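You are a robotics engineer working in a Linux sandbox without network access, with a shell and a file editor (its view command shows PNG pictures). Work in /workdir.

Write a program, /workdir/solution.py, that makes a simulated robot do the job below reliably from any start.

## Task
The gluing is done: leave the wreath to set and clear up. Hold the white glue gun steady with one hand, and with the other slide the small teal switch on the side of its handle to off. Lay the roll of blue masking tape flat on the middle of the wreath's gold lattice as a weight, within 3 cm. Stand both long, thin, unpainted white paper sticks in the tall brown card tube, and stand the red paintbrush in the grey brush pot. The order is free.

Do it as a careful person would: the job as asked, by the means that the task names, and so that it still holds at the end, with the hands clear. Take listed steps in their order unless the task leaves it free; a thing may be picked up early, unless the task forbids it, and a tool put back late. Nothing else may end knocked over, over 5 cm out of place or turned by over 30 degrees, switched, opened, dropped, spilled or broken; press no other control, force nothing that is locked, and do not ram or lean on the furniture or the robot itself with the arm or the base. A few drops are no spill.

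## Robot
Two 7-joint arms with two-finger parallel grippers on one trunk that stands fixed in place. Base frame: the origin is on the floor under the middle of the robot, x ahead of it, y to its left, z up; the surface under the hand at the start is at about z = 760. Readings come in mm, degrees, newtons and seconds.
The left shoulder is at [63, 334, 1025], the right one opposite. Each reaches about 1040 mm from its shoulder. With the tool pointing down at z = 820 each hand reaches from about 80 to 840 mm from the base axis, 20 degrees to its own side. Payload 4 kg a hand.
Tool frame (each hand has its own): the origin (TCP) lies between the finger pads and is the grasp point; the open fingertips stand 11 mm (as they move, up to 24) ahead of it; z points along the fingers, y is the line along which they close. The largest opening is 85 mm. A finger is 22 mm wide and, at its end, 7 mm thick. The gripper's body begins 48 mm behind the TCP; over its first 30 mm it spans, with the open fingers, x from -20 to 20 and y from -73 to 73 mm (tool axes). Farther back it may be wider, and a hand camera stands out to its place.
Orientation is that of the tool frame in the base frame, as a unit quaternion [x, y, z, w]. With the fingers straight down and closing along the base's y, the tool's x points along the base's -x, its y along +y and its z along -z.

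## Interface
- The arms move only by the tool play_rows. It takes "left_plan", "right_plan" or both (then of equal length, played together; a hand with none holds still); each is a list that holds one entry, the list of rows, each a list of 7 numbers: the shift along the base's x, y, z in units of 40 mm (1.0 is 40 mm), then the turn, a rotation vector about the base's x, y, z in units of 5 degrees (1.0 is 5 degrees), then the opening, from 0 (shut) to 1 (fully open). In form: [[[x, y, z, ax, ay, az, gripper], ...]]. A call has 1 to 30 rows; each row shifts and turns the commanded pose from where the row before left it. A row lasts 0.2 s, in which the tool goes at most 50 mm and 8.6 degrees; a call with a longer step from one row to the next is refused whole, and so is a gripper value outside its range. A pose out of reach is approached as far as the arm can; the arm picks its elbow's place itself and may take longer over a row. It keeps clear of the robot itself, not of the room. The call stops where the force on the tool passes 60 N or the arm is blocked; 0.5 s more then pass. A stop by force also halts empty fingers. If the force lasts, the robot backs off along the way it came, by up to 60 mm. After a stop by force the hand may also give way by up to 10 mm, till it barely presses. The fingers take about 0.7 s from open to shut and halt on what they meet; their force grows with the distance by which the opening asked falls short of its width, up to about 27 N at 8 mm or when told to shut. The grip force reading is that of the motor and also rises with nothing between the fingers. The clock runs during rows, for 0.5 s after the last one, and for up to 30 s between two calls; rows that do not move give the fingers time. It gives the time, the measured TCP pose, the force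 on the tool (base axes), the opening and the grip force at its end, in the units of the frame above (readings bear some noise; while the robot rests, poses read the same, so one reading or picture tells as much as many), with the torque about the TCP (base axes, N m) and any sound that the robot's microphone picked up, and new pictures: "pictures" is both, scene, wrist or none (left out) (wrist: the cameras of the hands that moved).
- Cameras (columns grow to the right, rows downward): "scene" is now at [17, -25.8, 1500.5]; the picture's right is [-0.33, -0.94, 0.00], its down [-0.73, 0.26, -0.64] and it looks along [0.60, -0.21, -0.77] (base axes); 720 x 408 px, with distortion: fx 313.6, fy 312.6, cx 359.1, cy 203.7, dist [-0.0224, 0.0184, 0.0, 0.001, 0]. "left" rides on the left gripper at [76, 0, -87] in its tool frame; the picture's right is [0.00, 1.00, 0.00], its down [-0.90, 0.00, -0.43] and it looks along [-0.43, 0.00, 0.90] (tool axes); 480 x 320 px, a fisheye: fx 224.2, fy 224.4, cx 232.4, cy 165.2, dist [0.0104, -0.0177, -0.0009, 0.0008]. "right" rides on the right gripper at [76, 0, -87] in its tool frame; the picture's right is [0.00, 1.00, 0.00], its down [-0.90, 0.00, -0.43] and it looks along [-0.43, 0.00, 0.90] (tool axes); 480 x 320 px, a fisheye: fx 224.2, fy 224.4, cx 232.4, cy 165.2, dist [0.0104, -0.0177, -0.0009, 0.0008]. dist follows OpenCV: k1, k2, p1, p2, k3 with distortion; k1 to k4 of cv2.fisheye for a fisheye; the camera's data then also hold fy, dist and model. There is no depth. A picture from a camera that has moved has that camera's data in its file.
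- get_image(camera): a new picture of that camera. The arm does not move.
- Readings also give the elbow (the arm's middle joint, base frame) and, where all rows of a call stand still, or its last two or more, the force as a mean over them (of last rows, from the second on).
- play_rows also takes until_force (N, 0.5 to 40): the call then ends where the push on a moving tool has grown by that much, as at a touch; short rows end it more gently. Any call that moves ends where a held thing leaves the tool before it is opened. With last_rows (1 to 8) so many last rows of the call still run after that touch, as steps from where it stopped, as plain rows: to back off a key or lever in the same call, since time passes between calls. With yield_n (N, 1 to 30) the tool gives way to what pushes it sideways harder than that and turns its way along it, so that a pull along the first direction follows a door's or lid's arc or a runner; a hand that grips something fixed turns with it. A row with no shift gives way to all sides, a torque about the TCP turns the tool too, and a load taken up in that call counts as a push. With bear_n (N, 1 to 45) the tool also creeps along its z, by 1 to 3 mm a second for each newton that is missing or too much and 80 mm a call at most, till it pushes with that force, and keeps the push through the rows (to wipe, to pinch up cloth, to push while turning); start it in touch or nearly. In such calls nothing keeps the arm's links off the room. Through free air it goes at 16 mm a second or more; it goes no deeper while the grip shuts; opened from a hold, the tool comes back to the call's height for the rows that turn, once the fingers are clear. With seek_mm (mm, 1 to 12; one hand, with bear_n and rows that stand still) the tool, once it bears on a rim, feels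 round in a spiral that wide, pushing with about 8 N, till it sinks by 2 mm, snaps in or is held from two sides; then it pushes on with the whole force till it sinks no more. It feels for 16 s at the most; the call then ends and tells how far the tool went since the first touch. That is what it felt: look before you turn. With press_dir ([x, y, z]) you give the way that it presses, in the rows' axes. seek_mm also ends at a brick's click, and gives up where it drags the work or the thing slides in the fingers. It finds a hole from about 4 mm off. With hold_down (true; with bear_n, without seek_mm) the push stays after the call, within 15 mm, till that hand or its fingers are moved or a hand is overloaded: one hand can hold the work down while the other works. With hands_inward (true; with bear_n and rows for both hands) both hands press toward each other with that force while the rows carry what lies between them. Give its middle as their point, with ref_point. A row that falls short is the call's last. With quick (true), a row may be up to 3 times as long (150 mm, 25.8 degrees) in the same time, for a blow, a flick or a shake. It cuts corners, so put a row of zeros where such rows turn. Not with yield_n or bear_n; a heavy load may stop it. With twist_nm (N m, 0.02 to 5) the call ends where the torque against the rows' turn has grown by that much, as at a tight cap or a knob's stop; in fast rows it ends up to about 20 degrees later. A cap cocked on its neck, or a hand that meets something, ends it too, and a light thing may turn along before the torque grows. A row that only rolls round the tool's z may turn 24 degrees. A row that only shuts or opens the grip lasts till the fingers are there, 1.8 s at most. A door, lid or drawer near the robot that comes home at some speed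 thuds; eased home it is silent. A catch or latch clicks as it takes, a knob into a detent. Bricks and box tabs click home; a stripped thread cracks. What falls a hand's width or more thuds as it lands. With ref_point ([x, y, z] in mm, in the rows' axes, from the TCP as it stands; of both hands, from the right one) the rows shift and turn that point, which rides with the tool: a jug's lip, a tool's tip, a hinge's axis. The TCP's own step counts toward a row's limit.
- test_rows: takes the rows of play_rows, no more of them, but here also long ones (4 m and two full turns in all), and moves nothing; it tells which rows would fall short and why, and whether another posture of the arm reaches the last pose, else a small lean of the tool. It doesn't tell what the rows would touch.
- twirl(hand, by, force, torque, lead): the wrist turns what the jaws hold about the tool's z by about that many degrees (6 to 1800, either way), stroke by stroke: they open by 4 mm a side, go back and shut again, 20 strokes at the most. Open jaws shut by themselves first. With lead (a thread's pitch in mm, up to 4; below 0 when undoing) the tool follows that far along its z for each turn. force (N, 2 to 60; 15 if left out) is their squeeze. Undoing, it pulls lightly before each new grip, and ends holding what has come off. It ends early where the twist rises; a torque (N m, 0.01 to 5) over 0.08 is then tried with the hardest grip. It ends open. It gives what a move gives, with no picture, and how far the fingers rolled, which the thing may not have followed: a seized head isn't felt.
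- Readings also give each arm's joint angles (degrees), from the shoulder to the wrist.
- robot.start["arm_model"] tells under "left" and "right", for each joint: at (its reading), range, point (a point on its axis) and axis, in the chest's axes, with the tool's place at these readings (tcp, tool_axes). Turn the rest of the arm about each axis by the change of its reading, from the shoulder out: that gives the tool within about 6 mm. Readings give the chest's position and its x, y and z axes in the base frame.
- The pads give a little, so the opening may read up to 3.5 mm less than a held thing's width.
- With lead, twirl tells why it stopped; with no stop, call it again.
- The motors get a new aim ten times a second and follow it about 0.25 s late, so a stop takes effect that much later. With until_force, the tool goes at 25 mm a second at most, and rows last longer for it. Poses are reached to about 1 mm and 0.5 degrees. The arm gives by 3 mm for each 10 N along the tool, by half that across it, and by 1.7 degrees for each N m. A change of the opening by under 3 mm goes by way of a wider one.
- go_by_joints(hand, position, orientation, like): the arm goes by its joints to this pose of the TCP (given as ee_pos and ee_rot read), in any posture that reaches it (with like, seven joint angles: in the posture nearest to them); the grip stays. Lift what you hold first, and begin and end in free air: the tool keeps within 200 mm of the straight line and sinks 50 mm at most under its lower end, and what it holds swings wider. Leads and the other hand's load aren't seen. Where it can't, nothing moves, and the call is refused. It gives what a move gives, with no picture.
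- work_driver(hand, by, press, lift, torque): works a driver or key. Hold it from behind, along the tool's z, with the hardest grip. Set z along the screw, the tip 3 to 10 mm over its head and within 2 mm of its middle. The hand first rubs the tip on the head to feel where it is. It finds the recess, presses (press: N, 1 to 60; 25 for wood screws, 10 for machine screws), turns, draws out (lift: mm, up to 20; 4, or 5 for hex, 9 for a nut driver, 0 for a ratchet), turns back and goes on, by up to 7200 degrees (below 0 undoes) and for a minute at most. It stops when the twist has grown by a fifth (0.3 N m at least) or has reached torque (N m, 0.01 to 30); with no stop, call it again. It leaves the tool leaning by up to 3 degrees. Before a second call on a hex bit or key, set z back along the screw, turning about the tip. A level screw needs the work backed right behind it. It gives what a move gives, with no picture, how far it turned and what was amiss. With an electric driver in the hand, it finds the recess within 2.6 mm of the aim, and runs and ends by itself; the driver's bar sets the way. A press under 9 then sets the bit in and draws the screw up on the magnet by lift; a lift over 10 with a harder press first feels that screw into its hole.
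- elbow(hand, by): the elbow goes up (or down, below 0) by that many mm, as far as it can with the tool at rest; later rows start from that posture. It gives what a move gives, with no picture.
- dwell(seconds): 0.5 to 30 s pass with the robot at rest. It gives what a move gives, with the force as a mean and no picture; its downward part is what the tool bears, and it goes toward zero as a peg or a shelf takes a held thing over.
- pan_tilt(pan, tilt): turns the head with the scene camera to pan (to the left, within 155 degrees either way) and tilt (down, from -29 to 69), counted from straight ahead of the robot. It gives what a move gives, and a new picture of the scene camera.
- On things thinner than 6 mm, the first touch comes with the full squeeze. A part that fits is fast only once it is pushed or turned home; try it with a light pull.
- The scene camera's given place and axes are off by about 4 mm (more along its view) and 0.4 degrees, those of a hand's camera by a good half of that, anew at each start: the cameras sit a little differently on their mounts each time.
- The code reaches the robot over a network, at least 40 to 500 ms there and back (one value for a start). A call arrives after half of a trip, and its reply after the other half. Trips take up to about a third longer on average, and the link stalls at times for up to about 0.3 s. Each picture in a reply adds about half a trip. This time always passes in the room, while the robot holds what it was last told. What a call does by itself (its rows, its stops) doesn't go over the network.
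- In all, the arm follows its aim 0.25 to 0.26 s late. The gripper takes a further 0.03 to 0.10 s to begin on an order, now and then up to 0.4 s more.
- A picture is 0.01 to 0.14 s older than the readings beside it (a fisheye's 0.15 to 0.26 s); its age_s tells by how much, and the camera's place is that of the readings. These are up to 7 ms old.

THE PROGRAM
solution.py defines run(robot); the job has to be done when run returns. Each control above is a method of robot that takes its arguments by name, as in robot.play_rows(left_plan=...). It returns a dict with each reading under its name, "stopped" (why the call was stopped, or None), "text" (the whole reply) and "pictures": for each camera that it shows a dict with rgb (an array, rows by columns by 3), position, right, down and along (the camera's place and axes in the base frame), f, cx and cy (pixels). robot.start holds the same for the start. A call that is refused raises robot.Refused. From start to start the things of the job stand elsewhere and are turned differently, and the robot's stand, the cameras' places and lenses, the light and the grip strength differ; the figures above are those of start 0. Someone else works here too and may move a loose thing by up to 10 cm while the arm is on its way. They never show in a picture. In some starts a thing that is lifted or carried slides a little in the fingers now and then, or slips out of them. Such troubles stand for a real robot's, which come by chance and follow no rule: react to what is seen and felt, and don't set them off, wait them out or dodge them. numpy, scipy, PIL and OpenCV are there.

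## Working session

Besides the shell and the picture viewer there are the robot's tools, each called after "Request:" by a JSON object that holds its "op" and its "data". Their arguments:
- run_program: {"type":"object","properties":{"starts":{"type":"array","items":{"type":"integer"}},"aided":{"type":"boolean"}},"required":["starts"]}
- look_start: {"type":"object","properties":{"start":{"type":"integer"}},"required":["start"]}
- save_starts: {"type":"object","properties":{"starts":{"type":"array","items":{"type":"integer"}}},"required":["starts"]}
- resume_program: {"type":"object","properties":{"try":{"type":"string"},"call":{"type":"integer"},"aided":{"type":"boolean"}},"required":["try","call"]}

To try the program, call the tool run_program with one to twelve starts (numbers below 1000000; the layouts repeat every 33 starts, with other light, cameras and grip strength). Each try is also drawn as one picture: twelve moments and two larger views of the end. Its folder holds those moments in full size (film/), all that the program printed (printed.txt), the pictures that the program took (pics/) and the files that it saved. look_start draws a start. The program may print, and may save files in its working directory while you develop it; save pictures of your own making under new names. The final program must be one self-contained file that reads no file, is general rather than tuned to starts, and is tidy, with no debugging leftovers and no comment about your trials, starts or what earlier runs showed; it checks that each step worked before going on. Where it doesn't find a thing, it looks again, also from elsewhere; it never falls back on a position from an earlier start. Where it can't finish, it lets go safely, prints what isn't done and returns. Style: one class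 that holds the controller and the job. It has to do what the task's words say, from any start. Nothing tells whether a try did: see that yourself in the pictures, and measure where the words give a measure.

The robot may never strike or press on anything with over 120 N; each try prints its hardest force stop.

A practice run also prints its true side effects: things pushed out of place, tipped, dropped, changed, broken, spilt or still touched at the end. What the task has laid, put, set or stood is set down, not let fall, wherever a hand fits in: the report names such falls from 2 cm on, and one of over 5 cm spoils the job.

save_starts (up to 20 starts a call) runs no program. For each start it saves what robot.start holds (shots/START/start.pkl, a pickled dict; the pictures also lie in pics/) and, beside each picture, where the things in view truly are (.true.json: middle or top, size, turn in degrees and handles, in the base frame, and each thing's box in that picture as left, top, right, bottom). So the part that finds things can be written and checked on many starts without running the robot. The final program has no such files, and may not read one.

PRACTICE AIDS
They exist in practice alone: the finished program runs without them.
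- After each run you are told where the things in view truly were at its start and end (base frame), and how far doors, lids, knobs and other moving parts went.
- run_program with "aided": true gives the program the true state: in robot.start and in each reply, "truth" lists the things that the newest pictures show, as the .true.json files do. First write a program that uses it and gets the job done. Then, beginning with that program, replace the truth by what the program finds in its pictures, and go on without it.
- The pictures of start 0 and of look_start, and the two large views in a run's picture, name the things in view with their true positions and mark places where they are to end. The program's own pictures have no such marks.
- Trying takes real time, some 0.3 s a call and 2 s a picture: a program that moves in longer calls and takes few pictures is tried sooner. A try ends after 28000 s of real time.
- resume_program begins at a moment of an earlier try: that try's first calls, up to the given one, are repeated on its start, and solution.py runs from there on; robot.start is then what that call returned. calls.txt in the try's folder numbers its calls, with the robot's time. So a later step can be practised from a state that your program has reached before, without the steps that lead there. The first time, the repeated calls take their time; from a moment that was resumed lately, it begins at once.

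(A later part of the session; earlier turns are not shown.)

```bash
cd /workdir && cat src/c_vision.py src/cc_find.py
```

```text
# ---------------------------------------------------------------- reading pictures

def project(picture, points):
    """The pixels at which a picture shows these points."""
    offsets = points - np.asarray(picture["position"])
    x, y, z = (offsets @ np.asarray(picture[axis]) for axis in ("right", "down", "along"))
    k = picture["dist"]
    if picture["model"] == "fisheye":
        radius = np.hypot(x, y) + 1e-9
        angle = np.minimum(np.arctan2(radius, z), 1.5)
        scale = angle * np.polyval([*k[::-1], 1], angle ** 2) / radius
        u, v = x * scale, y * scale
    else:
        x, y = (np.clip(part / np.maximum(z, 1), -1.6, 1.6) for part in (x, y))
        square = x * x + y * y
        scale = np.polyval([k[4], k[1], k[0], 1], square)
        u = x * scale + 2 * k[2] * x * y + k[3] * (square + 2 * x * x)
        v = y * scale + 2 * k[3] * x * y + k[2] * (square + 2 * y * y)
    return picture["f"] * u + picture["cx"], picture["fy"] * v + picture["cy"]


def read_colours(picture):
    """Adds layers to a picture: its lightness and colourfulness (logarithms) and its tints (0 to 1)."""
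    logs = np.log(picture["rgb"].astype(np.float32) + 10)
    light = logs.mean(2)
    chroma = logs[..., [0, 2]] - logs[..., [1]]
    chroma -= np.median(chroma[(light >= np.percentile(light, 40)) & (light <= np.percentile(light, 80))], 0)
    colour = np.linalg.norm(chroma, axis=2)
    layers = {"light": light, "colour": colour}
    for name, (red, blue) in TINTS.items():
        along, across = chroma @ [red, blue], np.abs(chroma @ [blue, -red])
        layers[name] = np.clip((along - 1.3 * across) / (red ** 2 + blue ** 2), 0, 1)
    return {**picture, **layers}


def sample(picture, layer, points):
    """A layer's values at these points; NaN where they are out of view."""
    columns, rows = project(picture, points)
    return ndimage.map_coordinates(picture[layer], [rows, columns], order=1, cval=np.nan)


def best_fit(score, *spans, rounds=3):
    """Search a grid over these spans, then ever finer ones round its best point. Gives that and its score."""
    for _ in range(rounds + 1):
        grid = np.stack(np.meshgrid(*spans, indexing="ij"), -1).reshape(-1, len(spans))
        scores = np.concatenate([score(part) for part in np.array_split(grid, len(grid) // 2000 + 1)])
        best = grid[np.argmax(scores)]
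        spans = [value + (span[1] - span[0]) * np.linspace(-1, 1, 7) for value, span in zip(best, spans)]
    return best, scores.max()


def search_spans(near, reach, step):
    """Spans of x and y round a place, or over the whole table where there is none."""
    if near is None:
        return [np.arange(low, high, step) for low, high in REACH]
    return [value + np.arange(-reach, reach + 1, step) for value in near[:2]]


def edge_score(picture, layer, points, normals, margins, contrast):
    """For rows of points on an edge, how well a layer falls off across it by this contrast."""
    falls = [sample(picture, layer, points - margin * normals) - sample(picture, layer, points + margin * normals)
             for margin in margins]
    return np.nan_to_num(np.clip(np.array(falls) / contrast, -0.5, 1)).mean((0, 2))


def line_score(picture, layer, points, across, contrast):
    """For rows of points on a line, how well a layer stands out there from the like ground to both sides."""
    middle, *sides = (sample(picture, layer, points + step * across) for step in (0, -1, 1))
    ridge = np.abs(middle - np.mean(sides, 0)) - np.abs(np.subtract(*sides)) / 2
    return np.nan_to_num(np.clip(ridge / contrast, -0.3, 1)).mean(1)


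def circle(centres, radius, count=24):
    """Points on a level circle round each centre, and their outward normals."""
    normals = np.array([heading(angle) for angle in np.arange(count) * 360 / count])
    return centres[:, None] + radius * normals, normals


def outline(picture, centres, radius, height):
    """Points on the outline of a cylinder that stands on each centre, and their outward normals."""
    offsets = (centres - picture["position"])[:, None] * [1, 1, 0]
    walls = int(height / 28)
    angles = np.radians([*np.arange(7.5, 360, 15), *[90] * walls, *[270] * walls])[:, None]
    normals = np.cos(angles) * unit(offsets) + np.sin(angles) * np.cross(UP, unit(offsets))
    rises = height * ((offsets * normals).sum(2) > -radius)        # where the wall shows, the outline is its foot
    rises[:, 24:] = np.tile((np.arange(walls) + 0.5) / max(walls, 1) * height, 2)
    return centres[:, None] + radius * normals + rises[..., None] * UP, normals


def on_level(places, z):
    return np.column_stack([places[:, :2], np.full(len(places), z)])


def peaks(values, apart, least):
    """The indices of the local maxima above least, the highest first."""
    found = np.argwhere((values == ndimage.maximum_filter(values, apart)) & (values > least))
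    return found[np.argsort(-values[tuple(found.T)])]


def mean_along(values, first, last):
    """For each row, the mean of the rows that lie from first to last beyond it."""
    total = np.cumsum(values, 0)
    low, high = (np.clip(np.arange(len(values)) + round(end), 0, len(values) - 1) for end in (first, last))
    return (total[high] - total[low]) / (round(last) - round(first))


def weigh_along(parts, step):
    """The weighted sum of such means, for parts given as (values, first mm, last mm, weight)."""
    return sum(weight * mean_along(values, first / step, last / step) for values, first, last, weight in parts)


def beside(values, gap):
    return np.roll(values, round(gap), 1), np.roll(values, -round(gap), 1)


def thin(values, gap):
    """By how much each value stands out from those to its left and right."""
    return values - sum(beside(values, gap)) / 2


def brush_look(step, red, tan):
    """How well a brush fits that ends at each place: a red handle, a bare ferrule, brown bristles."""
    red, tan = thin(red, 14 / step), thin(tan, 14 / step)
    parts = [(red, -195, -56, 0.8), (red, -86, -56, 0.3), (np.abs(red), -52, 10, -0.8), (tan, -30, -3, 0.5)]
    return weigh_along(parts, step)


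def stick_look(step, light, colour):
    """How well a stick fits that ends at each place: a fine colourless line with the same ground on both sides."""
    across = np.ones((1, int(7 / step) * 2 + 1), np.uint8)
    fine = cv2.morphologyEx(light, cv2.MORPH_CLOSE, across) - cv2.morphologyEx(light, cv2.MORPH_OPEN, across)
    fine = np.clip(cv2.GaussianBlur(fine, (0, 0), 2 / step) / 0.06, 0, 1) * np.clip(2 - colour / 0.1, 0, 1)
    line = thin(fine, 14 / step)
    more = np.maximum(line, 0)
    parts = [(line, -408, 0, 0.8), (line, -40, 0, 0.2), (more, 4, 50, -0.35), (more, -458, -412, -0.35)]
    border = mean_along(np.clip(np.subtract(*beside(light, 9 / step)), -0.12, 0.12), -408 / step, 0)
    return weigh_along(parts, step) - 4 * np.abs(border)


def rod_matches(picture, kind, origin, plane, size, step, angles, reach=np.inf, bounds=None):
    """Match a rod in a plane (two unit rows) round origin, within bounds of x and y, its top end within reach.

    Gives (score, ends) for the best matches, the best first; the ends are its foot and its top.
    """
    look, names = (brush_look, ("red", "tan")) if kind == "brush" else (stick_look, ("light", "colour"))
    count = int(size / step)
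    offsets = np.moveaxis(np.mgrid[-count:count + 1, -count:count + 1] * step, 0, -1)
    points = origin + offsets @ plane
    inside = bounds is None or np.all((points[..., :2] > bounds[:, 0]) & (points[..., :2] < bounds[:, 1]), axis=2)
    views = [np.nan_to_num(sample(picture, name, points)).astype(np.float32) * inside for name in names]
    too_far = 0.2 * (np.linalg.norm(offsets, axis=2) / reach) ** 4
    matches = []
    for angle in angles:
        spin = cv2.getRotationMatrix2D((count, count), -float(angle), 1)
        score = look(step, *(cv2.warpAffine(view, spin, view.shape) for view in views)) - too_far
        along, across = heading(angle)[:2] @ plane, heading(angle + 90)[:2] @ plane
        for _ in range(3):
            row, column = np.unravel_index(np.argmax(score), score.shape)
            top = origin + offsets[row, column] @ [along, across]
            matches.append((score[row, column], np.array([top - RODS[kind]["length"] * along, top])))
            score[:, max(0, column - round(12 / step)):column + round(12 / step)] = -np.inf
    return sorted(matches, key=lambda match: -match[0])


# ---------------------------------------------------------------- finding things
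# Each finder gives None where it isn't sure. near is where the thing was seen last.

def find_holder(picture, holder, near=None):
    """The middle of the foot of the brown tube or of the pot, which is grey and a little darker than the table."""
    def score(places):
        points, normals = outline(picture, on_level(places, TABLE), HOLDER_RADIUS, HOLDER_HEIGHT[holder])
        if holder == "tube":
            return edge_score(picture, "tan", points, normals, (3, 7), 0.8)
        colour = np.nan_to_num(sample(picture, "colour", points - 12 * normals), nan=1)
        return (edge_score(picture, "light", points, normals, (3, 7), -0.17) - 2.5 * np.median(colour, axis=1)
                - 2 * np.maximum(edge_score(picture, "light", points, normals, (12,), -1.5) - 0.35, 0))

    place, quality = best_fit(score, *search_spans(near, 120, 7))
    DBG.append(quality)
    return at_height(place, TABLE) if quality > (0.5 if holder == "tube" else 0.66) else None


def find_wreath(picture, near=None):
    """The middle of the lattice's top, from both edges of the card ring."""
    def score(places):
        centres = on_level(places, LATTICE_TOP)
        outer, inner = (edge_score(picture, "tan", *circle(centres, radius, 40), (3, 7, 12), contrast)
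                        for radius, contrast in ((WREATH_RADIUS, 0.8), (WREATH_RADIUS - 26, -0.8)))
        return outer + inner / 2

    place, quality = best_fit(score, *search_spans(near, 120, 10))
    DBG.append(quality)
    return at_height(place, LATTICE_TOP) if quality > 0.33 else None


def tape_score(picture, centres):
    outer = edge_score(picture, "blue", *outline(picture, centres, TAPE_OUTER, TAPE_HEIGHT), (1, 3, 6), 0.7)
    inner = edge_score(picture, "blue", *circle(centres + TAPE_HEIGHT * UP, TAPE_INNER + 3), (1, 3, 6), -0.7)
    return (outer + inner) / 2


def find_tape(picture, wreath):
    """The middle of the roll's underside, on the table or on the wreath."""
    def resting(places):
        beyond = np.linalg.norm(places - wreath[:2], axis=1) - WREATH_RADIUS
        return np.column_stack([places, np.interp(beyond, [0, 1.5 * TAPE_OUTER], [LATTICE_TOP, TABLE])])

    place, quality = best_fit(lambda places: tape_score(picture, resting(places)), *search_spans(None, 0, 5))
    DBG.append(quality)
    return resting(place[None])[0] if quality > 0.33 else None


def follow_tape(picture, near):
    """The same from close by, where the roll's size in the picture tells how high it lies."""
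    def centres(fits):      # from where the line of sight meets the level of near, and the height
        sights = on_level(fits, near[2] + TAPE_HEIGHT) - picture["position"]
        return picture["position"] + sights * (1 + (fits[:, 2:] - near[2]) / sights[:, 2:]) - TAPE_HEIGHT * UP

    fit, quality = best_fit(lambda fits: tape_score(picture, centres(fits)), *search_spans(near, 120, 5),
                            TABLE + np.arange(0.0, 43.0, 7))
    DBG.append(quality)
    x, y, z = centres(fit[None])[0]
    return np.array([x, y, z if z > TABLE + 9 else TABLE]) if quality > 0.4 else None


def find_gun(picture):
    """The glue gun's frame, from its teal parts: the trigger, the cone of the nozzle and the switch."""
    sides = np.roll(TRIGGER, -1, 0) - TRIGGER
    edge = on_level(np.vstack([TRIGGER + share * sides for share in (0.15, 0.38, 0.62, 0.85)]), TRIGGER_TOP)
    outward = np.tile(np.cross(unit(on_level(sides, 0)), UP), (4, 1))
    middle = at_height(TRIGGER.mean(0), 0)
    parts = [(edge, outward, 0.5), (*circle(CONE[None], 8, 8), 0.35), (*circle((SWITCH_TOP - 2) * UP[None], 4, 8), 0.15)]

    def score(frames):
        spins, total = Rotation.from_euler("z", -frames[:, 2:], degrees=True).as_matrix(), 0
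        for points, normals, weight in parts:
            spots, normals = on_level(frames, 0)[:, None] + (points - middle) @ spins, normals @ spins
            if points is edge:      # where the trigger's side shows, its outline is the lower edge
                spots[..., 2] -= TRIGGER_DEPTH * (((picture["position"] - spots) * normals).sum(2) > 0)
            total += weight * edge_score(picture, "teal", spots, normals, (2, 5), 0.9)
        return total

    places = np.stack(np.meshgrid(*search_spans(None, 0, 3.0), indexing="ij"), -1)
    teal = np.nan_to_num(sample(picture, "teal", on_level(places.reshape(-1, 2), TRIGGER_TOP))).reshape(places.shape[:2])
    fits = [best_fit(score, *search_spans(places[tuple(peak)], 12, 4), np.arange(-180.0, 180.0, 6))
            for peak in peaks(ndimage.gaussian_filter(teal, 4), 15, 0.15)[:4]]
    frame, quality = max(fits, key=lambda fit: fit[1], default=(None, 0))
    DBG.append(quality)
    if quality < 0.35:
        return None
    return {"switch": at_height(frame[:2] - (turn(UP, frame[2]) @ middle)[:2], SWITCH_TOP), "angle": frame[2]}


def shows_trigger(picture, gun):
    """Whether the teal trigger is where this frame of the gun puts it."""
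    spots = np.linspace(on_gun(gun, [0, -26, TRIGGER_TOP]), on_gun(gun, [-30, -23, TRIGGER_TOP]), 8)
    DBG.append(np.nan_to_num(sample(picture, "teal", spots)).mean())
    return np.nan_to_num(sample(picture, "teal", spots)).mean() > 0.6


def find_dot(picture, layer, near, radius, contrast):
    """The middle of a dot that stands out by this contrast, level with near and close to it."""
    def score(places):
        return edge_score(picture, layer, *circle(on_level(places, near[2]), radius, 12), (1, 2, 3), contrast)

    place, quality = best_fit(score, *search_spans(near, 13, 1.0), rounds=1)
    DBG.append(quality)
    return at_height(place, near[2]) if quality > 0.62 else None


def find_table(picture):
    """The bounds of x and y of the table top within the arms' reach; beyond an edge the picture is darker."""
    def edge(outward, first, last, along):
        places = np.arange(first, last, 2.0)
        points = places[:, None, None] * outward + along[:, None] * np.abs(np.cross(UP, outward)) + TABLE * UP
        light = sample(picture, "light", points)
        found = peaks(np.percentile(np.nan_to_num(light[:-4] - light[4:]), 30, axis=1), 9, 0.1)
        return places[found.min() + 1] if len(found) else last

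    (near, far), (right, left) = REACH
    near = -edge(heading(180), -450, -near, np.arange(-450.0, 451.0, 10))
    along = near + np.arange(20.0, 500.0, 10)
    return np.array([[near, far], [-edge(heading(-90), 500, -right, along), edge(heading(90), 500, left, along)]])


def find_rods(picture, kind, table, mouth=None):
    """The ends (foot, top) of such rods that lie on the table, the surest first.

    mouth is the middle of the holder's mouth if rods stand in it; what seems to lie there is left out.
    """
    origin = at_height(table.mean(1), TABLE + RODS[kind]["radius"])
    angles = np.arange(0, 180, 1.25) if kind == "stick" else np.arange(0, 360, 3.0)
    rods, least = [], 0.55
    for score, ends in rod_matches(picture, kind, origin, LEVEL, 870, 3.0, angles, bounds=table):
        if score < least:
            break
        spots = np.linspace(*ends, 40)
        if mouth is not None:
            sights = unit(np.linspace(*(ends + [[-150], [150]] * unit(ends[1] - ends[0])), 140) - picture["position"])
            if np.linalg.norm(np.cross(sights, mouth - picture["position"]), axis=1).min() < HOLDER_RADIUS:
                continue
        if all(np.mean(distance.cdist(spots, np.linspace(*rod, 80)).min(1) < 15) < 0.35 for rod in rods):
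            DBG.append(score)
            rods.append(ends)
            least = max(least, score - 0.22)
    return rods or None


def follow_rod(picture, kind, near):
    """The ends of a lying rod, seen from close above its top end."""
    angles = bearing(near[1] - near[0]) + np.arange(-20, 20.5, 1.0)
    score, ends = rod_matches(picture, kind, near[1], LEVEL, 270, 1.0, angles, reach=110)[0]
    DBG.append(score)
    return ends if score > RODS[kind]["clear"] else None


def held_top(picture, pose):
    """How far a held rod stands out of the fingers toward the hand camera, whose view ends at 105 mm."""
    ahead, across = np.arange(25.0, 106.0), np.arange(-20.0, 20.1, 0.5)
    points = pose[0] + np.stack(np.broadcast_arrays(ahead[:, None], across, ROD_DEPTH), -1) @ pose[1].T
    light = np.nan_to_num(sample(picture, "light", points))
    fine = ndimage.uniform_filter1d(np.abs(ndimage.gaussian_filter(light, (2.5, 2), order=(0, 2))), 11) + 1e-5
    line = fine[:, np.argmax(fine[:30].mean(0) * (np.abs(across) < 5))]
    between = np.sqrt(np.percentile(fine, 35) * np.percentile(line[:30], 30))      # the ground's and the rod's
    return ahead[np.argmax(np.cumsum(np.clip(np.log(line / between), -0.8, 0.3)))]


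def held_swing(picture, kind, pose):
    """By how much a held rod has turned in the fingers, seen from the side."""
    spec = RODS[kind]
    along = np.arange(20 - spec["held"], spec["length"] - spec["held"] - 10, 3.0)
    along = along[(along < -25) | ((along > 25) & (kind == "stick"))]

    def score(lines):
        depth, swing = ROD_DEPTH + lines[:, :1], np.radians(lines[:, 1:])
        points = np.stack([along * np.cos(swing), depth + along * np.sin(swing)], -1) @ pose[1].T[[0, 2]] + pose[0]
        return line_score(picture, spec["layer"], points, 2.5 * spec["radius"] * pose[1][:, 2], spec["contrast"])

    line, quality = best_fit(score, np.arange(-18.0, 18.1, 1.5), np.arange(-40.0, 40.1, 0.4), rounds=1)
    DBG.append(quality)
    return line[1] if quality > (0.2 if kind == "brush" else 0.5) else None


def find_standing(picture, kind, centre):
    """The direction in which a rod leans over the rim of the holder that stands on centre."""
    spec = RODS[kind]

    def score(fits):        # from that direction, and where the foot is behind and beside the middle
        spins = Rotation.from_euler("z", fits[:, :1], degrees=True)
        rim = centre + spins.apply([HOLDER_RADIUS - 7, 0, HOLDER_HEIGHT[spec["holder"]]])
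        along = unit(rim - centre - spins.apply(np.column_stack([-fits[:, 1], fits[:, 2], np.full(len(fits), 5)])))
        across = 2.5 * spec["radius"] * unit(np.cross(along, rim - picture["position"]))[:, None]
        points = rim[:, None] + np.linspace(*spec["shows"], 50)[:, None] * along[:, None]
        return line_score(picture, spec["layer"], points, across, spec["contrast"])

    fit, quality = best_fit(score, np.arange(-180.0, 180.0, 2), np.arange(-12.0, 34.0, 3), np.arange(-16.0, 17.0, 8),
                            rounds=1)
    DBG.append(quality)
    return fit[0] if quality > 0.0 else None


def rod_in_mouth(picture, kind, mouth):
    """Whether a rod crosses the holder's mouth: a red one in the pot, a pale one before the tube's brown wall."""
    away = unit((mouth - picture["position"]) * [1, 1, 0])
    offsets = np.moveaxis(np.mgrid[-14:27:2.0, -60:61:1.0], 0, -1)
    points = mouth + offsets @ [away, np.cross(UP, away)]
    rod = sample(picture, "red", points) if kind == "brush" else 1 - sample(picture, "tan", points)
    stands_out = ndimage.white_tophat(np.nan_to_num(rod), (1, 25))[:, 28:-28]
    DBG.append(np.percentile(stands_out.max(1), 70))
    return np.percentile(stands_out.max(1), 70) > 0.3
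DBG=[]
```

```bash
cd /workdir && cat src/d_ctrl.py
```

```text
class WreathJob:
    """The controller of both arms and the head, and the job that they do."""

    def __init__(self, robot):
        self.robot = robot
        self.state = dict(robot.start)
        chest = np.array(self.state["chest position"], float)
        self.arms = {hand: {"chest": chest, **{key: np.array(value, float) for key, value in model.items()}}
                     for hand, model in self.state["arm_model"].items()}
        self.opening = {hand: FULL_OPENING for hand in HANDS}
        self.load = {hand: NO_BALLS for hand in HANDS}             # balls round what a hand holds
        self.taken_at = {}                                         # hand: the pose in which it took its load
        self.failed_grips = []                                     # places where the fingers met something else
        self.resting = set()                                       # the hands that are out of the way
        self.random = np.random.default_rng(0)
        self.floor = TABLE + 220                                   # until the table has been looked at
        self.overview = self.table = None                          # the newest picture of the table, its bounds
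        self.nozzle = NO_BALLS                                     # balls round the hot end of the gun
        self.holders = {}                                          # tube, pot: where it stands
        self.tape_is_laid = False
        self.leaning = {kind: [] for kind in RODS}                 # for each rod let go in its holder, its facing
        self.unchecked = set()                                     # the kinds of rod whose holder is yet to be looked into

    # ------------------------------------------------------------ controller

    def call(self, control, **arguments):
        reply = getattr(self.robot, control)(**arguments)
        self.state.update(reply)
        return reply

    def pose(self, hand):
        return (np.array(self.state[hand + "_ee_pos"], float),
                Rotation.from_quat(self.state[hand + "_ee_rot"]).as_matrix())

    def joints(self, hand):
        return np.array(self.state[hand + "_joint angles"], float)

    def width(self, hand):
        return self.state[hand + "_gripper_width"]

    def play(self, hand, shift=(0, 0, 0), spin=(0, 0, 0), speed=150.0, rows=1, **options):
        """Shift and turn the tool evenly, at this speed in mm/s. Tells why it stopped, or None."""
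        shift, spin = np.asarray(shift, float), np.asarray(spin, float)
        rows = max(rows, int(np.ceil(max(np.linalg.norm(shift) / (0.2 * speed), np.linalg.norm(spin) / 5))))
        row = [*map(float, shift / rows / 40), *map(float, spin / rows / 5), self.opening[hand] / FULL_OPENING]
        for first in range(0, rows, 30):
            reply = self.call("play_rows", **{hand + "_plan": [[row] * min(30, rows - first)]}, **options)
            if reply["stopped"]:
                return reply["stopped"]
        return None

    def move(self, hand, pose, **options):
        """Go straight to a pose. Tells why the tool stopped, or None."""
        position, axes = self.pose(hand)
        spin = Rotation.from_matrix(pose[1] @ axes.T).as_rotvec(degrees=True)
        return self.play(hand, pose[0] - position, spin, **options)

    def grip(self, hand, opening):
        """Set the fingers and give them time; tells the width that they came to."""
        self.opening[hand] = opening
        self.play(hand, rows=3)
        return self.width(hand)

    def photo(self, camera):
        if camera != "scene":
            self.call("dwell", seconds=0.5)
        return read_colours(self.call("get_image", camera=camera)["pictures"][camera])

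    def head_photo(self, target):
        offset = target - HEAD
        tilt = np.degrees(np.arctan2(-offset[2], np.hypot(*offset[:2])))
        self.call("pan_tilt", pan=float(bearing(offset)), tilt=float(np.clip(tilt, -25, 68)))
        return self.photo("scene")

    # ------------------------------------------------------------ planning

    def carried(self, hand):
        return np.vstack([hand_balls(self.opening[hand]), self.load[hand]])

    def gaps(self, hand, centres, radii, ignore=None, other_joints=None):
        """How far these balls are from the tall things, the nozzle, the trunk and the other arm."""
        other = HANDS[hand == "left"]
        other_joints = self.joints(other) if other_joints is None else other_joints
        other_centres, other_radii = arm_balls(self.arms[other], other_joints, self.carried(other))
        rods = [rod_balls(*resting_rod(kind, self.holders[RODS[kind]["holder"]], facing), 20)
                for kind, facings in self.leaning.items() for facing in facings]
        fixed = np.vstack([TRUNK_BALLS, self.nozzle, np.column_stack([other_centres[0], other_radii]), *rods])
        points = centres.reshape(-1, 3)
        nearest = (distance.cdist(points, fixed[:, :3]) - fixed[:, 3]).min(1)
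        for holder, centre in self.holders.items():
            if holder != ignore:
                aside = np.linalg.norm(points[:, :2] - centre[:2], axis=1) - HOLDER_RADIUS
                above = points[:, 2] - centre[2] - HOLDER_HEIGHT[holder]
                nearest = np.minimum(nearest, np.hypot(np.maximum(aside, 0), np.maximum(above, 0)) - 3)
        return nearest.reshape(len(centres), -1) - radii

    def link_clearance(self, hand, joints):
        return self.gaps(hand, *arm_balls(self.arms[hand], joints, NO_BALLS)).min(1)

    def clearance(self, hand, joints, carried=None, floor=None, **scene):
        """For rows of joint angles, the least gap of the arm and what it carries to anything else."""
        carried = self.carried(hand) if carried is None else carried
        centres, radii = arm_balls(self.arms[hand], joints, carried)
        x, y, z = np.moveaxis(centres, -1, 0)
        bounds = [z - (self.floor if floor is None else floor), CEILING - z, SIDE_LIMIT - np.abs(y), FRONT_LIMIT - x,
                  ((centres - JARS) * [-1, -1, 1]).max(2)]
        outer = np.minimum(self.gaps(hand, centres, radii, **scene), np.min(bounds, 0) - radii).min(1)
        own, tool = slice(0, LINK_BALLS[0][2] + 2), slice(-len(carried), None)
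        apart = np.linalg.norm(centres[:, own, None] - centres[:, None, tool], axis=3)
        return np.minimum(outer, (apart - radii[own, None] - radii[tool]).min((1, 2)))

    def joint_room(self, hand, joints):
        low, high = self.arms[hand]["range"].T
        return np.minimum(joints - low, high - joints).min(1)

    def elbow_is_high(self, hand, joints):
        """Whether the elbow is as high as the arm wants it: it won't take postures with a lower one."""
        heights = forward(self.arms[hand], joints)[0][..., 2]
        return heights[:, 3] > np.minimum(heights[:, 5] - 20, 1335)

    def hidden_share(self, hand, joints, spots):
        """For rows of joint angles, the share of these spots that the arm hides from the head camera."""
        centres, radii = arm_balls(self.arms[hand], joints, HAND_BALLS)
        rays, offsets = spots - HEAD, centres - HEAD
        along = np.clip(offsets @ rays.T / (rays ** 2).sum(1), 0, 1)
        misses = np.linalg.norm(offsets[:, :, None] - along[..., None] * rays, axis=3)
        return (misses < radii[:, None] + 25).any(1).mean(1)

    def best_posture(self, hand, paths, penalties=None, start=None, watch=None, **scene):
        """Choose among tool paths (lists of poses, as many in each) and the postures to begin them in.

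        Gives the cost, the path's index and the first and last joint angles, or None. The spots in watch
        should stay in the head camera's view at the first pose.
        """
        arm = self.arms[hand]
        seeds = [postures(arm, path[0]) for path in paths]
        owner = np.repeat(np.arange(len(paths)), [len(seed) for seed in seeds])
        joints = first = np.vstack(seeds)
        room, gap = np.full((2, len(joints)), np.inf)
        for stage in range(len(paths[0])):
            if not len(joints):
                return None
            position, axes = (np.array([path[stage][part] for path in paths])[owner] for part in (0, 1))
            joints, reached = converge(arm, joints, position, axes)
            first = first if stage else joints
            room = np.minimum(room, self.joint_room(hand, joints))
            gap = np.minimum(gap, self.clearance(hand, joints, **scene))
            keep = reached & (room > JOINT_MARGIN) & (gap > 0) & self.elbow_is_high(hand, first)
            joints, first, owner, room, gap = joints[keep], first[keep], owner[keep], room[keep], gap[keep]
        if not len(joints):
            return None
        travel = np.linalg.norm(first - (self.joints(hand) if start is None else start), axis=1)
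        cost = travel / 130 + np.abs(joints - first).max(1) / 60
        cost += 3 * np.exp(-(room - JOINT_MARGIN) / 10) + 4 * np.exp(-gap / 20) + 6 * np.exp(-gap / 6)
        cost += 2 * np.exp(-np.abs(first[:, 5]) / 12) + 1.5 * (first[:, 5] < 0)     # a straight or flipped wrist
        cost += 2 * np.exp(-(self.link_clearance(hand, first) - 30) / 35)
        if penalties is not None:
            cost += np.asarray(penalties)[owner]
        if watch is not None:
            cost += 12 * self.hidden_share(hand, first, watch)
        best = np.argmin(cost)
        return cost[best], owner[best], first[best], joints[best]

    def inset(self, hand, joints):
        """For rows of joint angles, how far the middle of the hand's load is inside the table's edges."""
        if not len(self.load[hand]):
            return np.full(len(joints), np.inf)
        _, _, tcp, tool = forward(self.arms[hand], joints)
        middle = (tcp + tool @ self.load[hand][:, :3].mean(0))[:, :2]
        return np.minimum(middle - self.table[:, 0], self.table[:, 1] - middle).min(1)

    def route(self, hand, goal):
        """Joint angles to pass on a clear way to the goal: the shortest through a net of random postures.

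        A load is carried over the table wherever that can be done.
        """
        ends = np.array([self.joints(hand), goal])
        low, high = self.arms[hand]["range"].T
        measures = [(measure, measure(hand, ends)) for measure in (self.clearance, self.inset)]

        def free(joints):       # less is asked near an end that is itself tight
            relief = 0.7 * distance.cdist(joints, ends, "chebyshev") - 4
            return np.all([measure(hand, joints) >= np.minimum(least, (at_ends + relief).min(1))
                           for (measure, at_ends), least in zip(measures, (TRAVEL_GAP, edge_gap))], 0)

        @functools.cache
        def clear(a, b):
            return free(np.linspace(net[a], net[b], int(np.abs(net[b] - net[a]).max() / 3) + 2)).all()

        for spread, edge_gap in ((14, 140), (25, 120), (25, 80), (40, 40), (25, -np.inf), (55, -np.inf)):
            vias = ends[0] + self.random.uniform(-0.1, 1.1, (600, 1)) * (goal - ends[0])
            vias = np.clip(vias + self.random.normal(0, spread, vias.shape), low + JOINT_MARGIN, high - JOINT_MARGIN)
            usable = free(vias) & (self.clearance(hand, vias) > TRAVEL_GAP + 5) & self.elbow_is_high(hand, vias)
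            net = np.vstack([ends, vias[usable][:120]])
            lengths = distance.cdist(net, net) ** 1.4
            lengths[0, 1] = lengths[1, 0] = 1
            clear.cache_clear()
            for _ in range(300):
                onward = csgraph.dijkstra(lengths, indices=1, return_predecessors=True)[1]
                way = [0]
                while onward[way[-1]] >= 0:
                    way.append(onward[way[-1]])
                if way[-1] != 1:
                    break
                blocked = [(a, b) for a, b in zip(way, way[1:]) if not clear(a, b)]
                if not blocked:
                    corners = [0]
                    while corners[-1] != 1:
                        corners.append(next(b for b in reversed(way) if clear(corners[-1], b)))
                    return list(net[corners[1:]])
                for a, b in blocked:
                    lengths[a, b] = lengths[b, a] = np.inf
        raise RuntimeError(f"no clear way for the {hand} arm")

    def travel(self, hand, goal):
        """Take the arm through free air to these joint angles, in short legs."""
        self.resting.discard(hand)
        corners = self.route(hand, goal)
        for _ in range(40):
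            way = corners[0] - self.joints(hand)
            legs = int(np.max(np.abs(way) / LEG_LIMITS)) + 1
            joints = self.joints(hand) + way / legs
            _, _, tcp, tool = forward(self.arms[hand], [joints, joints - 0.6 * way / legs])
            try:
                reply = self.call("go_by_joints", hand=hand, position=tcp[0].tolist(), like=joints.tolist(),
                                  orientation=Rotation.from_matrix(tool[0]).as_quat().tolist())
            except self.robot.Refused:                             # go a part of the leg in a straight line
                self.glide(hand, (tcp[1], tool[1]))
                corners = self.route(hand, goal)
                continue
            if reply["stopped"]:
                raise RuntimeError(f"the {hand} arm was stopped: {reply['stopped']}")
            if legs == 1:
                corners.pop(0)
            if not corners:
                return
            if np.abs(self.joints(hand) - joints).max() > 12:
                corners = self.route(hand, goal)
        raise RuntimeError(f"the {hand} arm doesn't get where it should")

    def reach(self, hand, paths, penalties=None, **scene):
        """Travel to the beginning of the best of these tool paths, and tell which that is."""
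        choice = self.best_posture(hand, paths, penalties, **scene)
        if choice is None:
            raise RuntimeError(f"the {hand} arm has no posture for its next step")
        self.travel(hand, choice[2])
        return choice[1]

    def rest(self):
        """Hold the hands high and to their sides, out of the head camera's view of the table."""
        for hand, side in sorted(zip(HANDS, (1, -1)), key=lambda entry: entry[0] == "left"):
            if hand not in self.resting:
                self.reach(hand, [[(np.array([420.0, side * 620.0, 1270.0]), tool_axes(camera_side, lean))]
                                  for camera_side in range(0, 360, 45) for lean in (-20, 0, 20)])
                self.resting.add(hand)

    def touch(self, hand, shift, force=2.0, speed=15.0):
        """Go on by this shift until something is felt; tells whether it was."""
        return self.play(hand, shift, speed=speed, until_force=force) is not None

    def glide(self, hand, pose, **options):
        """Go straight to a pose, where nothing should be in the way."""
        stopped = self.move(hand, pose, **options)
        if stopped:
            raise RuntimeError(f"the {hand} hand was stopped: {stopped}")
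```

```bash
cd /workdir && cat src/e_job.py
```

```text
    # ------------------------------------------------------------ looking

    def views(self):
        """Pictures of the table: the overview first, then with the head turned, then from the hands."""
        yield self.overview
        for y in (-380.0, 380.0):
            yield self.head_photo(np.array([520.0, y, TABLE]))
        for hand, y in (("right", -300.0), ("right", -40.0), ("left", 300.0), ("right", -560.0)):
            self.reach(hand, [[(np.array([500.0, y, z]), tool_axes(side, lean))]
                              for z in (1100.0, 1250.0) for side, lean in ((0, 35), (180, 10))], [0, 1, 2, 3])
            picture = self.photo(hand)
            self.rest()
            yield picture

    def look_for(self, name, finder, *hints):
        for picture in self.views():
            found = finder(picture, *hints)
            if found is not None:
                return found
        raise RuntimeError(f"no {name} is to be seen")

    def close_look(self, hand, name, finder, *hints):
        for _ in range(2):
            found = finder(self.photo(hand), *hints)
            if found is not None:
                return found
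        raise RuntimeError(f"the {name} isn't where it was")

    def survey(self):
        """Look at the whole table with the hands out of the way, and note where the tall things stand."""
        self.rest()
        self.overview = self.head_photo(np.array([560.0, 0.0, TABLE]))
        self.table = find_table(self.overview)
        for holder in HOLDER_HEIGHT:
            self.note_holder(holder, self.look_for(holder, find_holder, holder))
        self.floor = TABLE + 25

    def note_holder(self, holder, centre, tolerance=16.0):
        """Take a holder to be where it is now seen, if that is a new place; tells whether it is."""
        is_new = centre is not None and np.linalg.norm(centre - self.holders.get(holder, np.inf)) > tolerance
        if is_new:
            self.holders[holder] = centre
        return is_new

    def mouth(self, kind):
        holder = RODS[kind]["holder"]
        return self.holders[holder] + HOLDER_HEIGHT[holder] * UP

    # ------------------------------------------------------------ the glue gun

    def switch_off(self):
        self.survey()
        gun = self.look_for("glue gun", find_gun)
        self.nozzle = rod_balls(*(on_gun(gun, spot) for spot in NOZZLE), 9)
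        self.grip("left", 60)
        self.grip("right", 0)
        self.slide_switch(self.hold_gun(gun))
        self.let_go()

    def plan_switch(self, gun, **scene):
        """The right hand's best way to the switch: its cost, its skew and lean, and the posture for it."""
        ways = [(skew, lean) for skew in (-16, -8, 0, 8, 15, 22) for lean in (45, 52, 60, 66)]
        choice = self.best_posture("right", [switch_path(gun, *way) for way in ways],
                                   [abs(skew) / 15 + lean / 30 for skew, lean in ways], floor=TABLE, **scene)
        return choice and (choice[0], ways[choice[1]], choice[2])

    def plan_hold(self, gun):
        """The left hand's best way to the gun's handle among those that leave the right hand room."""
        plans = []
        for lean, roll in ((35, 0), (28, 0), (20, 0), (12, 0), (5, 0), (0, 0), (12, 8), (5, 8), (0, 8), (0, 14)):
            for flip in (0, 1):
                hold = self.best_posture("left", [handle_path(gun, flip, lean, roll)], floor=TABLE - 10)
                slide = hold and self.plan_switch(gun, other_joints=hold[3])
                if slide:
                    plans.append((hold[0] + slide[0] + flip + roll / 12 - lean / 18, (flip, lean, roll)))
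        if not plans:
            raise RuntimeError("the hands have no room at the glue gun")
        return min(plans)[1]

    def hold_gun(self, gun):
        """Grip the end of the gun's handle with the left hand; tells where the gun lies."""
        way = self.plan_hold(gun)
        self.reach("left", [handle_path(gun, *way)], floor=TABLE - 10)
        for stage, options in ((1, {}), (2, {"until_force": 5})):
            aim, gun = gun, self.close_look("left", "glue gun", find_gun)
            if np.linalg.norm(gun["switch"] - aim["switch"]) > 35 or heading(gun["angle"] - aim["angle"])[0] < 0.96:
                raise RuntimeError("the glue gun isn't where it was")
            self.glide("left", handle_path(gun, *way)[stage], **options)
        self.nozzle = rod_balls(*(on_gun(gun, spot) for spot in NOZZLE), 9)
        if not shows_trigger(self.photo("left"), gun):
            raise RuntimeError("the glue gun isn't where it was")
        if not 30 < self.grip("left", 0) < 45:
            raise RuntimeError("the left hand missed the gun's handle")
        return gun

    def slide_switch(self, gun):
        """Push the switch away from the nozzle with the lower edge of the right hand's shut fingertips."""
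        plan = self.plan_switch(gun)
        if not plan:
            raise RuntimeError("the right hand has no room at the switch")
        _, way, posture = plan
        self.travel("right", posture)
        to_off = heading(gun["angle"] + 90)
        for stroke in (17, 20, 23, None):
            switch = self.close_look("right", "switch", find_dot, "teal", on_gun(gun, [0, 3, SWITCH_TOP - 1]), 4, 0.9)
            dark_lamp = find_dot(self.photo("right"), "light", on_gun(gun, LAMP), 2.5, -0.3)
            if dark_lamp is not None and (switch - dark_lamp) @ to_off + LAMP[1] > SWITCH_TRAVEL / 2:
                return
            if stroke is None:
                raise RuntimeError("the switch doesn't go to off")
            clear, over_handle, _ = switch_path({**gun, "switch": switch}, *way)
            self.glide("right", over_handle, speed=80)
            if self.touch("right", -16 * UP, speed=8):
                self.play("right", 1.3 * UP)
                self.touch("right", stroke * to_off, force=5, speed=10)
            self.play("right", 5 * UP - 4 * to_off)
            self.glide("right", clear)

    # ------------------------------------------------------------ the tape

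    def weight_lattice(self):
        """Lay the tape on the lattice, until it is seen to lie on the middle."""
        for _ in range(4):
            self.survey()
            middle = self.look_for("wreath", find_wreath)
            tape = self.look_for("tape", find_tape, middle)
            if self.tape_is_laid and np.linalg.norm(tape - middle) < 18:
                return
            self.tape_is_laid = False
            hand, lean, side = self.take_tape(tape, middle)
            self.lay_tape(hand, middle, lean, side)
            self.tape_is_laid = True
        raise RuntimeError("the tape doesn't come to lie on the middle")

    def plan_pinch(self, hand, centre, lean, side, **scene):
        """The best posture above the roll at this place, among the directions that the arm may take."""
        facing = bearing(centre - self.arms[hand]["point"][1])
        paths = [way_down(tape_pinch(centre, facing + skew, lean, side), 95) for skew in range(-40, 41, 10)]
        return self.best_posture(hand, paths, [5 * self.failures(path) for path in paths], floor=TABLE - 25, **scene)

    def plan_tape(self, tape, middle):
        """The hand, its lean and the side of the roll that suit both taking and laying it, and the posture."""
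        plans, empty = [], hand_balls(55)
        for hand, lean, side in itertools.product(HANDS, (25, 33, 40, 46, 52), (1, -1)):
            take = self.plan_pinch(hand, tape, lean, side, carried=empty)
            lay = take and self.plan_pinch(hand, middle, lean, side, start=take[2], carried=empty)
            if lay:
                plans.append((take[0] + lay[0] + lean / 20, hand, lean, side, take[2]))
        if not plans:
            raise RuntimeError("the tape is out of reach")
        return min(plans, key=lambda plan: plan[0])[1:]

    def take_tape(self, tape, middle):
        """Pinch the roll's wall and lift it; tells the hand, its lean and the side."""
        for _ in range(4):
            self.rest()
            hand, lean, side, posture = self.plan_tape(tape, middle)
            self.grip(hand, 55)
            self.travel(hand, posture)
            aim, tape = tape, self.close_look(hand, "tape", follow_tape, tape)
            path = way_down(tape_pinch(tape, bearing(self.pose(hand)[1][:, 0]), lean, side), 95)
            if np.linalg.norm(tape - aim) < 45 and self.best_posture(hand, [path], floor=TABLE - 25):
                break
        else:
            raise RuntimeError("the tape doesn't stay where it is seen")
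        short = self.go_down(hand, path)
        if np.linalg.norm((self.close_look(hand, "tape", follow_tape, tape) - tape)[:2]) > 9:
            raise RuntimeError("the tape isn't where it was")
        if short > 12 or not 12 < self.grip(hand, 0) < 32:
            self.failed_grips.append(path[-1][0])
            raise RuntimeError("the fingers don't get round the tape's wall")
        position, axes = self.pose(hand)
        ring = circle(tape[None] + TAPE_HEIGHT / 2 * UP, 42, 8)[0][0]
        self.lift(hand, np.column_stack([(ring - position) @ axes, np.full(len(ring), 22)]))
        return hand, lean, side

    def lay_tape(self, hand, middle, lean, side):
        choice = self.plan_pinch(hand, middle, lean, side)
        if not choice:
            raise RuntimeError("the lattice is out of reach")
        self.travel(hand, choice[2])
        middle = self.close_look(hand, "wreath", find_wreath, middle)
        self.check_load(hand)
        pose = tape_pinch(middle, bearing(self.pose(hand)[1][:, 0]), lean, side)
        self.glide(hand, shifted(pose, 35 * UP), speed=80)
        landed = self.touch(hand, -55 * UP, force=2.5)
        self.check_load(hand)
        if not landed:
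            raise RuntimeError("the tape met no lattice")
        self.release(hand, 50)
        self.glide(hand, shifted(pose, 95 * UP), speed=100)

    # ------------------------------------------------------------ the brush and the sticks

    def stand_rods(self, kind):
        """Stand the rods of this kind in their holder, until all are seen in it and none is seen lying."""
        for _ in range(RODS[kind]["count"] + 4):
            if kind in self.unchecked:
                self.look_into(kind)
            self.survey()
            hints = kind, self.table, self.mouth(kind) if self.leaning[kind] else None
            missing = RODS[kind]["count"] - len(self.leaning[kind])
            rods = self.look_for(kind, find_rods, *hints) if missing > 0 else find_rods(self.overview, *hints)
            if rods is None:
                return
            hand, rod = self.hover_over(kind, rods[:max(missing, 1)])
            if hand is None:
                self.draw_out(kind, rod)
            else:
                self.take_rod(hand, kind, rod)
                self.set_rod(hand, kind)
        raise RuntimeError(f"a {kind} doesn't stay in its holder")

    def look_into(self, kind):
        """Look down into the holder with a hand's camera, and note the rods that stand in it."""
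        holder = RODS[kind]["holder"]
        camera = self.holders[holder] + (RODS[kind]["length"] + 175) * UP
        ways = [(tool_axes(side, lean), abs(lean - 10) / 15) for side in range(0, 360, 30) for lean in (0, 10, 20, 30)]
        paths, penalties = [[(camera - axes @ HAND_CAMERA, axes)] for axes, _ in ways], [way[1] for way in ways]
        for hand in sorted(HANDS, key=lambda hand: hand in self.resting):
            if self.best_posture(hand, paths, carried=hand_balls(FULL_OPENING)):
                break
            self.rest()
        self.reach(hand, paths, penalties, carried=hand_balls(FULL_OPENING))
        self.grip(hand, FULL_OPENING)
        picture = self.photo(hand)
        self.leaning[kind] = find_standing(picture, kind, self.holders[holder])
        self.unchecked.discard(kind)

    def stand_paths(self, kind, swing):
        """The facings and ways into the holder, and how to judge postures for them."""
        holder, mouth = RODS[kind]["holder"], self.mouth(kind)
        centre, others = self.holders[holder], self.leaning[kind]
        facings = [facing for facing in range(-180, 180, 15) if abs(heading(facing - bearing(centre))[1]) > 0.5
                   and all(heading(facing - other)[0] > 0.3 for other in others)]
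        watch = np.array([centre + 10 * UP, (centre + mouth) / 2, mouth, mouth + 40 * UP,
                          mouth + RODS[kind]["held"] / 2 * UP])
        scene = {"watch": watch, "floor": TABLE, "carried": hand_balls(30), "ignore": holder}
        return facings, [stand_path(kind, centre, facing, swing, others) for facing in facings], scene

    def plan_pick(self, hand, path):
        """The best posture for this way to a lying rod, or None; also where the fingers have failed before."""
        if self.failures(path[:3]):
            return None
        return self.best_posture(hand, [path], floor=TABLE - 25, carried=hand_balls(30))

    def plan_rod(self, kind, rods):
        """The hand and the rod that go best together; a stick may be stood on either end. The hand may be None."""
        plans = [(np.inf, None, rods[0])]
        _, paths, scene = self.stand_paths(kind, 0.0)
        for hand, rod, order in itertools.product(HANDS, rods, (1, -1) if kind == "stick" else (1,)):
            path = pick_path(rod[::order], RODS[kind]["held"])
            take = self.plan_pick(hand, path)
            put = take and self.best_posture(hand, paths, start=take[2], **scene)
            if put:
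                crowded = any(np.linalg.norm(np.linspace(*other, 60) - path[-1][0], axis=1).min() < 50
                              for other in rods if other is not rod)
                plans.append((take[0] + put[0] + 2 * crowded, hand, rod[::order]))
        return min(plans, key=lambda plan: plan[0])[1:]

    def hover_over(self, kind, rods):
        """Bring a hand over a rod, whose place its camera corrects. Tells the hand, if any can take it, and the rod."""
        held = RODS[kind]["held"]
        hand, rod = self.plan_rod(kind, rods)
        for _ in range(6):
            if hand is None:
                return None, rod
            self.grip(hand, 30)
            self.reach(hand, [pick_path(rod, held)], floor=TABLE - 25)
            aim, rod = rod, self.close_look(hand, kind, follow_rod, kind, rod)
            if not self.plan_pick(hand, pick_path(rod, held)):
                self.rest()
                hand, rod = self.plan_rod(kind, [rod])
            elif np.linalg.norm(rod - aim, axis=1).max() < 40:
                return hand, rod
        raise RuntimeError(f"the {kind} doesn't stay where it is seen")

    def pinch_rod(self, hand, kind, path):
        """Go down until the fingertips touch the table, and shut them on the rod."""
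        short = self.go_down(hand, path, beyond=8)
        width = self.grip(hand, 0)
        if not 2 < width < 2 * RODS[kind]["radius"] + 3:
            if short > 12 or width > EMPTY:
                self.failed_grips.append(path[-1][0])
            raise RuntimeError(f"the fingers missed the {kind}")

    def take_rod(self, hand, kind, rod):
        spec = RODS[kind]
        self.pinch_rod(hand, kind, pick_path(rod, spec["held"]))
        self.lift(hand, held_rod(kind, spec["held"]))
        for shift in (20 * UP + 15 * self.pose(hand)[1][:, 1], None):       # against another ground, if need be
            stands_out = held_top(self.photo(hand), self.pose(hand))
            self.check_load(hand)
            if -22 < stands_out - (spec["length"] - spec["held"]) < 20:
                return
            if shift is None:
                raise RuntimeError(f"the {kind} is held at the wrong place")
            self.glide(hand, shifted(self.pose(hand), shift))

    def freer_places(self, kind, rod):
        """Shifts that take a lying rod clear of the holders, best those toward the table's free front part."""
        shifts = [length * heading(angle) for length in (70, 110, 160) for angle in range(0, 360, 30)]
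        shifts.sort(key=lambda shift: np.abs((rod + shift)[:, 0] - self.table[0, 0] - 170).max()
                    + np.linalg.norm(shift) / 3)
        for shift in shifts:
            ends = (rod + shift)[:, :2]
            sweep = np.linspace(np.linspace(*rod, 40), np.linspace(*rod, 40) + shift, 12)
            gaps = self.gaps("left", sweep, RODS[kind]["radius"]).min(1)
            if (np.all((ends > self.table[:, 0] + 40) & (ends < self.table[:, 1] - 40)) and gaps[-1] > 30
                    and gaps.min() > min(10, gaps[0] - 1) and self.plan_rod(kind, [rod + shift])[0]):
                yield shift

    def draw_out(self, kind, rod):
        """Take a rod that can't be gripped at its proper place somewhere else, and lay it where there is room."""
        places = np.linspace(30, RODS[kind]["length"] - 30, 7)
        for shift in self.freer_places(kind, rod):
            plans = []
            for hand, order, held in itertools.product(HANDS, (1, -1), places):
                path = pick_path(rod[::order], held)
                path += [shifted(path[-1], 15 * UP + share * shift) for share in (0.5, 1)] + [shifted(path[0], shift)]
                choice = self.plan_pick(hand, path)
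                if choice:
                    plans.append((choice[0] + abs(held - places[3]) / 100, hand, held, path, choice[2]))
            if plans:
                break
        else:
            raise RuntimeError(f"the {kind} is out of reach")
        _, hand, held, path, posture = min(plans, key=lambda plan: plan[0])
        self.grip(hand, 30)
        self.travel(hand, posture)
        self.pinch_rod(hand, kind, path[:3])
        self.load[hand], self.taken_at[hand] = held_rod(kind, held), self.pose(hand)
        self.glide(hand, shifted(path[2], 15 * UP))
        self.move(hand, path[4], until_force=3)
        self.touch(hand, -23 * UP)
        self.release(hand, 30)
        self.glide(hand, shifted(self.pose(hand), 120 * UP))

    def enter_holder(self, hand, kind):
        """Bring the held rod's foot into the mouth, watching both from the head. Tells the facing and the way."""
        holder, swing = RODS[kind]["holder"], 0.0
        for _ in range(5):
            facings, paths, scene = self.stand_paths(kind, swing)
            choice = self.reach(hand, paths, **scene)
            for pose in paths[choice][:2]:
                blocked = self.move(hand, pose, until_force=3)
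                self.check_load(hand)
                picture = self.head_photo(self.mouth(kind) + 60 * UP)
                moved = self.note_holder(holder, find_holder(picture, holder, self.holders[holder]))
                seen = held_swing(picture, kind, self.pose(hand))
                swung = seen is not None and np.radians(abs(seen - swing)) * RODS[kind]["held"] > 9
                if swung:
                    swing, self.load[hand] = seen, held_rod(kind, RODS[kind]["held"], seen)
                if blocked or moved or swung:
                    break
            else:
                return facings[choice], paths[choice]
            self.glide(hand, paths[choice][0], speed=80)
        raise RuntimeError(f"the {kind} doesn't find the {holder}'s mouth")

    def set_rod(self, hand, kind):
        holder = RODS[kind]["holder"]
        self.unchecked.add(kind)
        facing, (above, _, deep, leaned, _, _) = self.enter_holder(hand, kind)
        blocked = self.move(hand, deep, until_force=3) or self.move(hand, leaned, until_force=3)
        landed = blocked or self.touch(hand, -60 * UP)
        if self.width(hand) > EMPTY and (not landed or self.pose(hand)[0][2] > deep[0][2] + 15):
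            self.glide(hand, deep if not landed else self.pose(hand), speed=60)
            self.glide(hand, above, speed=80)
            raise RuntimeError(f"the {kind} doesn't reach the {holder}'s bottom")
        self.release(hand, 24)
        self.leaning[kind].append(facing)
        self.glide(hand, shifted(self.pose(hand), 25 * UP - 70 * heading(facing)), speed=80)

    # ------------------------------------------------------------ holding and letting go

    def failures(self, path):
        """How often the fingers have failed where this way down ends."""
        return sum(np.linalg.norm(path[-1][0] - spot) < 25 for spot in self.failed_grips)

    def go_down(self, hand, path, beyond=0.0):
        """Follow a way down, and just clear what the fingers touch on it. Tells how far above its end they are."""
        self.glide(hand, path[0])
        if self.move(hand, shifted(path[-1], 15 * UP), until_force=3) or self.touch(hand, -(15 + beyond) * UP):
            self.play(hand, 1.2 * UP)
        return self.pose(hand)[0][2] - path[-1][0][2]

    def lift(self, hand, load):
        """Raise what the hand has gripped. From near the table's edge it is first taken inward, if there is room."""
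        start = self.taken_at[hand] = self.pose(hand)
        self.load[hand] = load
        inward = np.clip(140 - self.inset(hand, self.joints(hand)[None])[0], 0, 110) * heading(0)
        for shift in (inward, inward / 2):
            path = [shifted(start, rise * UP + share * shift) for rise, share in ((20, 0), (25, 0.5), (30, 1), (115, 1))]
            if shift[0] > 15 and self.best_posture(hand, [path], floor=TABLE - 25):
                break
        else:
            path = [shifted(start, 115 * UP)]
        for pose in path:
            self.glide(hand, pose, speed=100)
        self.check_load(hand)

    def check_load(self, hand):
        if self.state[hand + "_grasp_force"] < 8:
            self.call("dwell", seconds=0.5)
        if self.width(hand) < EMPTY:
            raise RuntimeError(f"the {hand} hand has lost what it held")

    def release(self, hand, opening):
        self.grip(hand, opening)
        self.load[hand] = NO_BALLS

    def put_back(self, hand):
        """Set what the hand carries down where it came from."""
        pose = self.taken_at[hand]
        if np.linalg.norm((self.pose(hand)[0] - pose[0])[:2]) > 30:
            self.play(hand, max(0, TABLE + 140 - self.pose(hand)[0][2]) * UP)
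            self.reach(hand, [[shifted(pose, rise * UP) for rise in (115, 60)]], floor=TABLE - 25)
        self.move(hand, shifted(pose, -5 * UP), until_force=2.5)

    def let_go(self):
        """Set down what a hand still carries, and draw both hands clear of the table."""
        for hand in reversed(HANDS):
            if len(self.load[hand]) and self.width(hand) > EMPTY:
                self.put_back(hand)
            if len(self.load[hand]) or self.opening[hand] == 0 and self.width(hand) > EMPTY:
                self.release(hand, min(FULL_OPENING, self.width(hand) + 22))
            position, axes = self.pose(hand)
            if position[2] < TABLE + 110:
                self.play(hand, 40 * UP, speed=80)
                self.play(hand, 20 * UP - 65 * axes[:, 2])

    # ------------------------------------------------------------ the job

    def attempt(self, step, *arguments):
        """Do a step, beginning it anew with free hands where it goes wrong; tells whether it is done."""
        for _ in range(10):
            try:
                self.let_go()
                step(*arguments)
                return True
            except (RuntimeError, self.robot.Refused) as trouble:
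                print(f"{step.__name__}: {trouble}")
        return False

    def run(self):
        done = {"switch the glue gun off": self.attempt(self.switch_off)}
        self.attempt(self.weight_lattice)
        done["stand the brush in the pot"] = self.attempt(self.stand_rods, "brush")
        done["stand both sticks in the tube"] = self.attempt(self.stand_rods, "stick")
        done["lay the tape on the lattice"] = self.attempt(self.weight_lattice)     # it has to lie there still
        done["take the hands away"] = self.attempt(self.rest)
        undone = [part for part, is_done in done.items() if not is_done]
        print("Not done: " + "; ".join(undone) if undone else "All done.")
```

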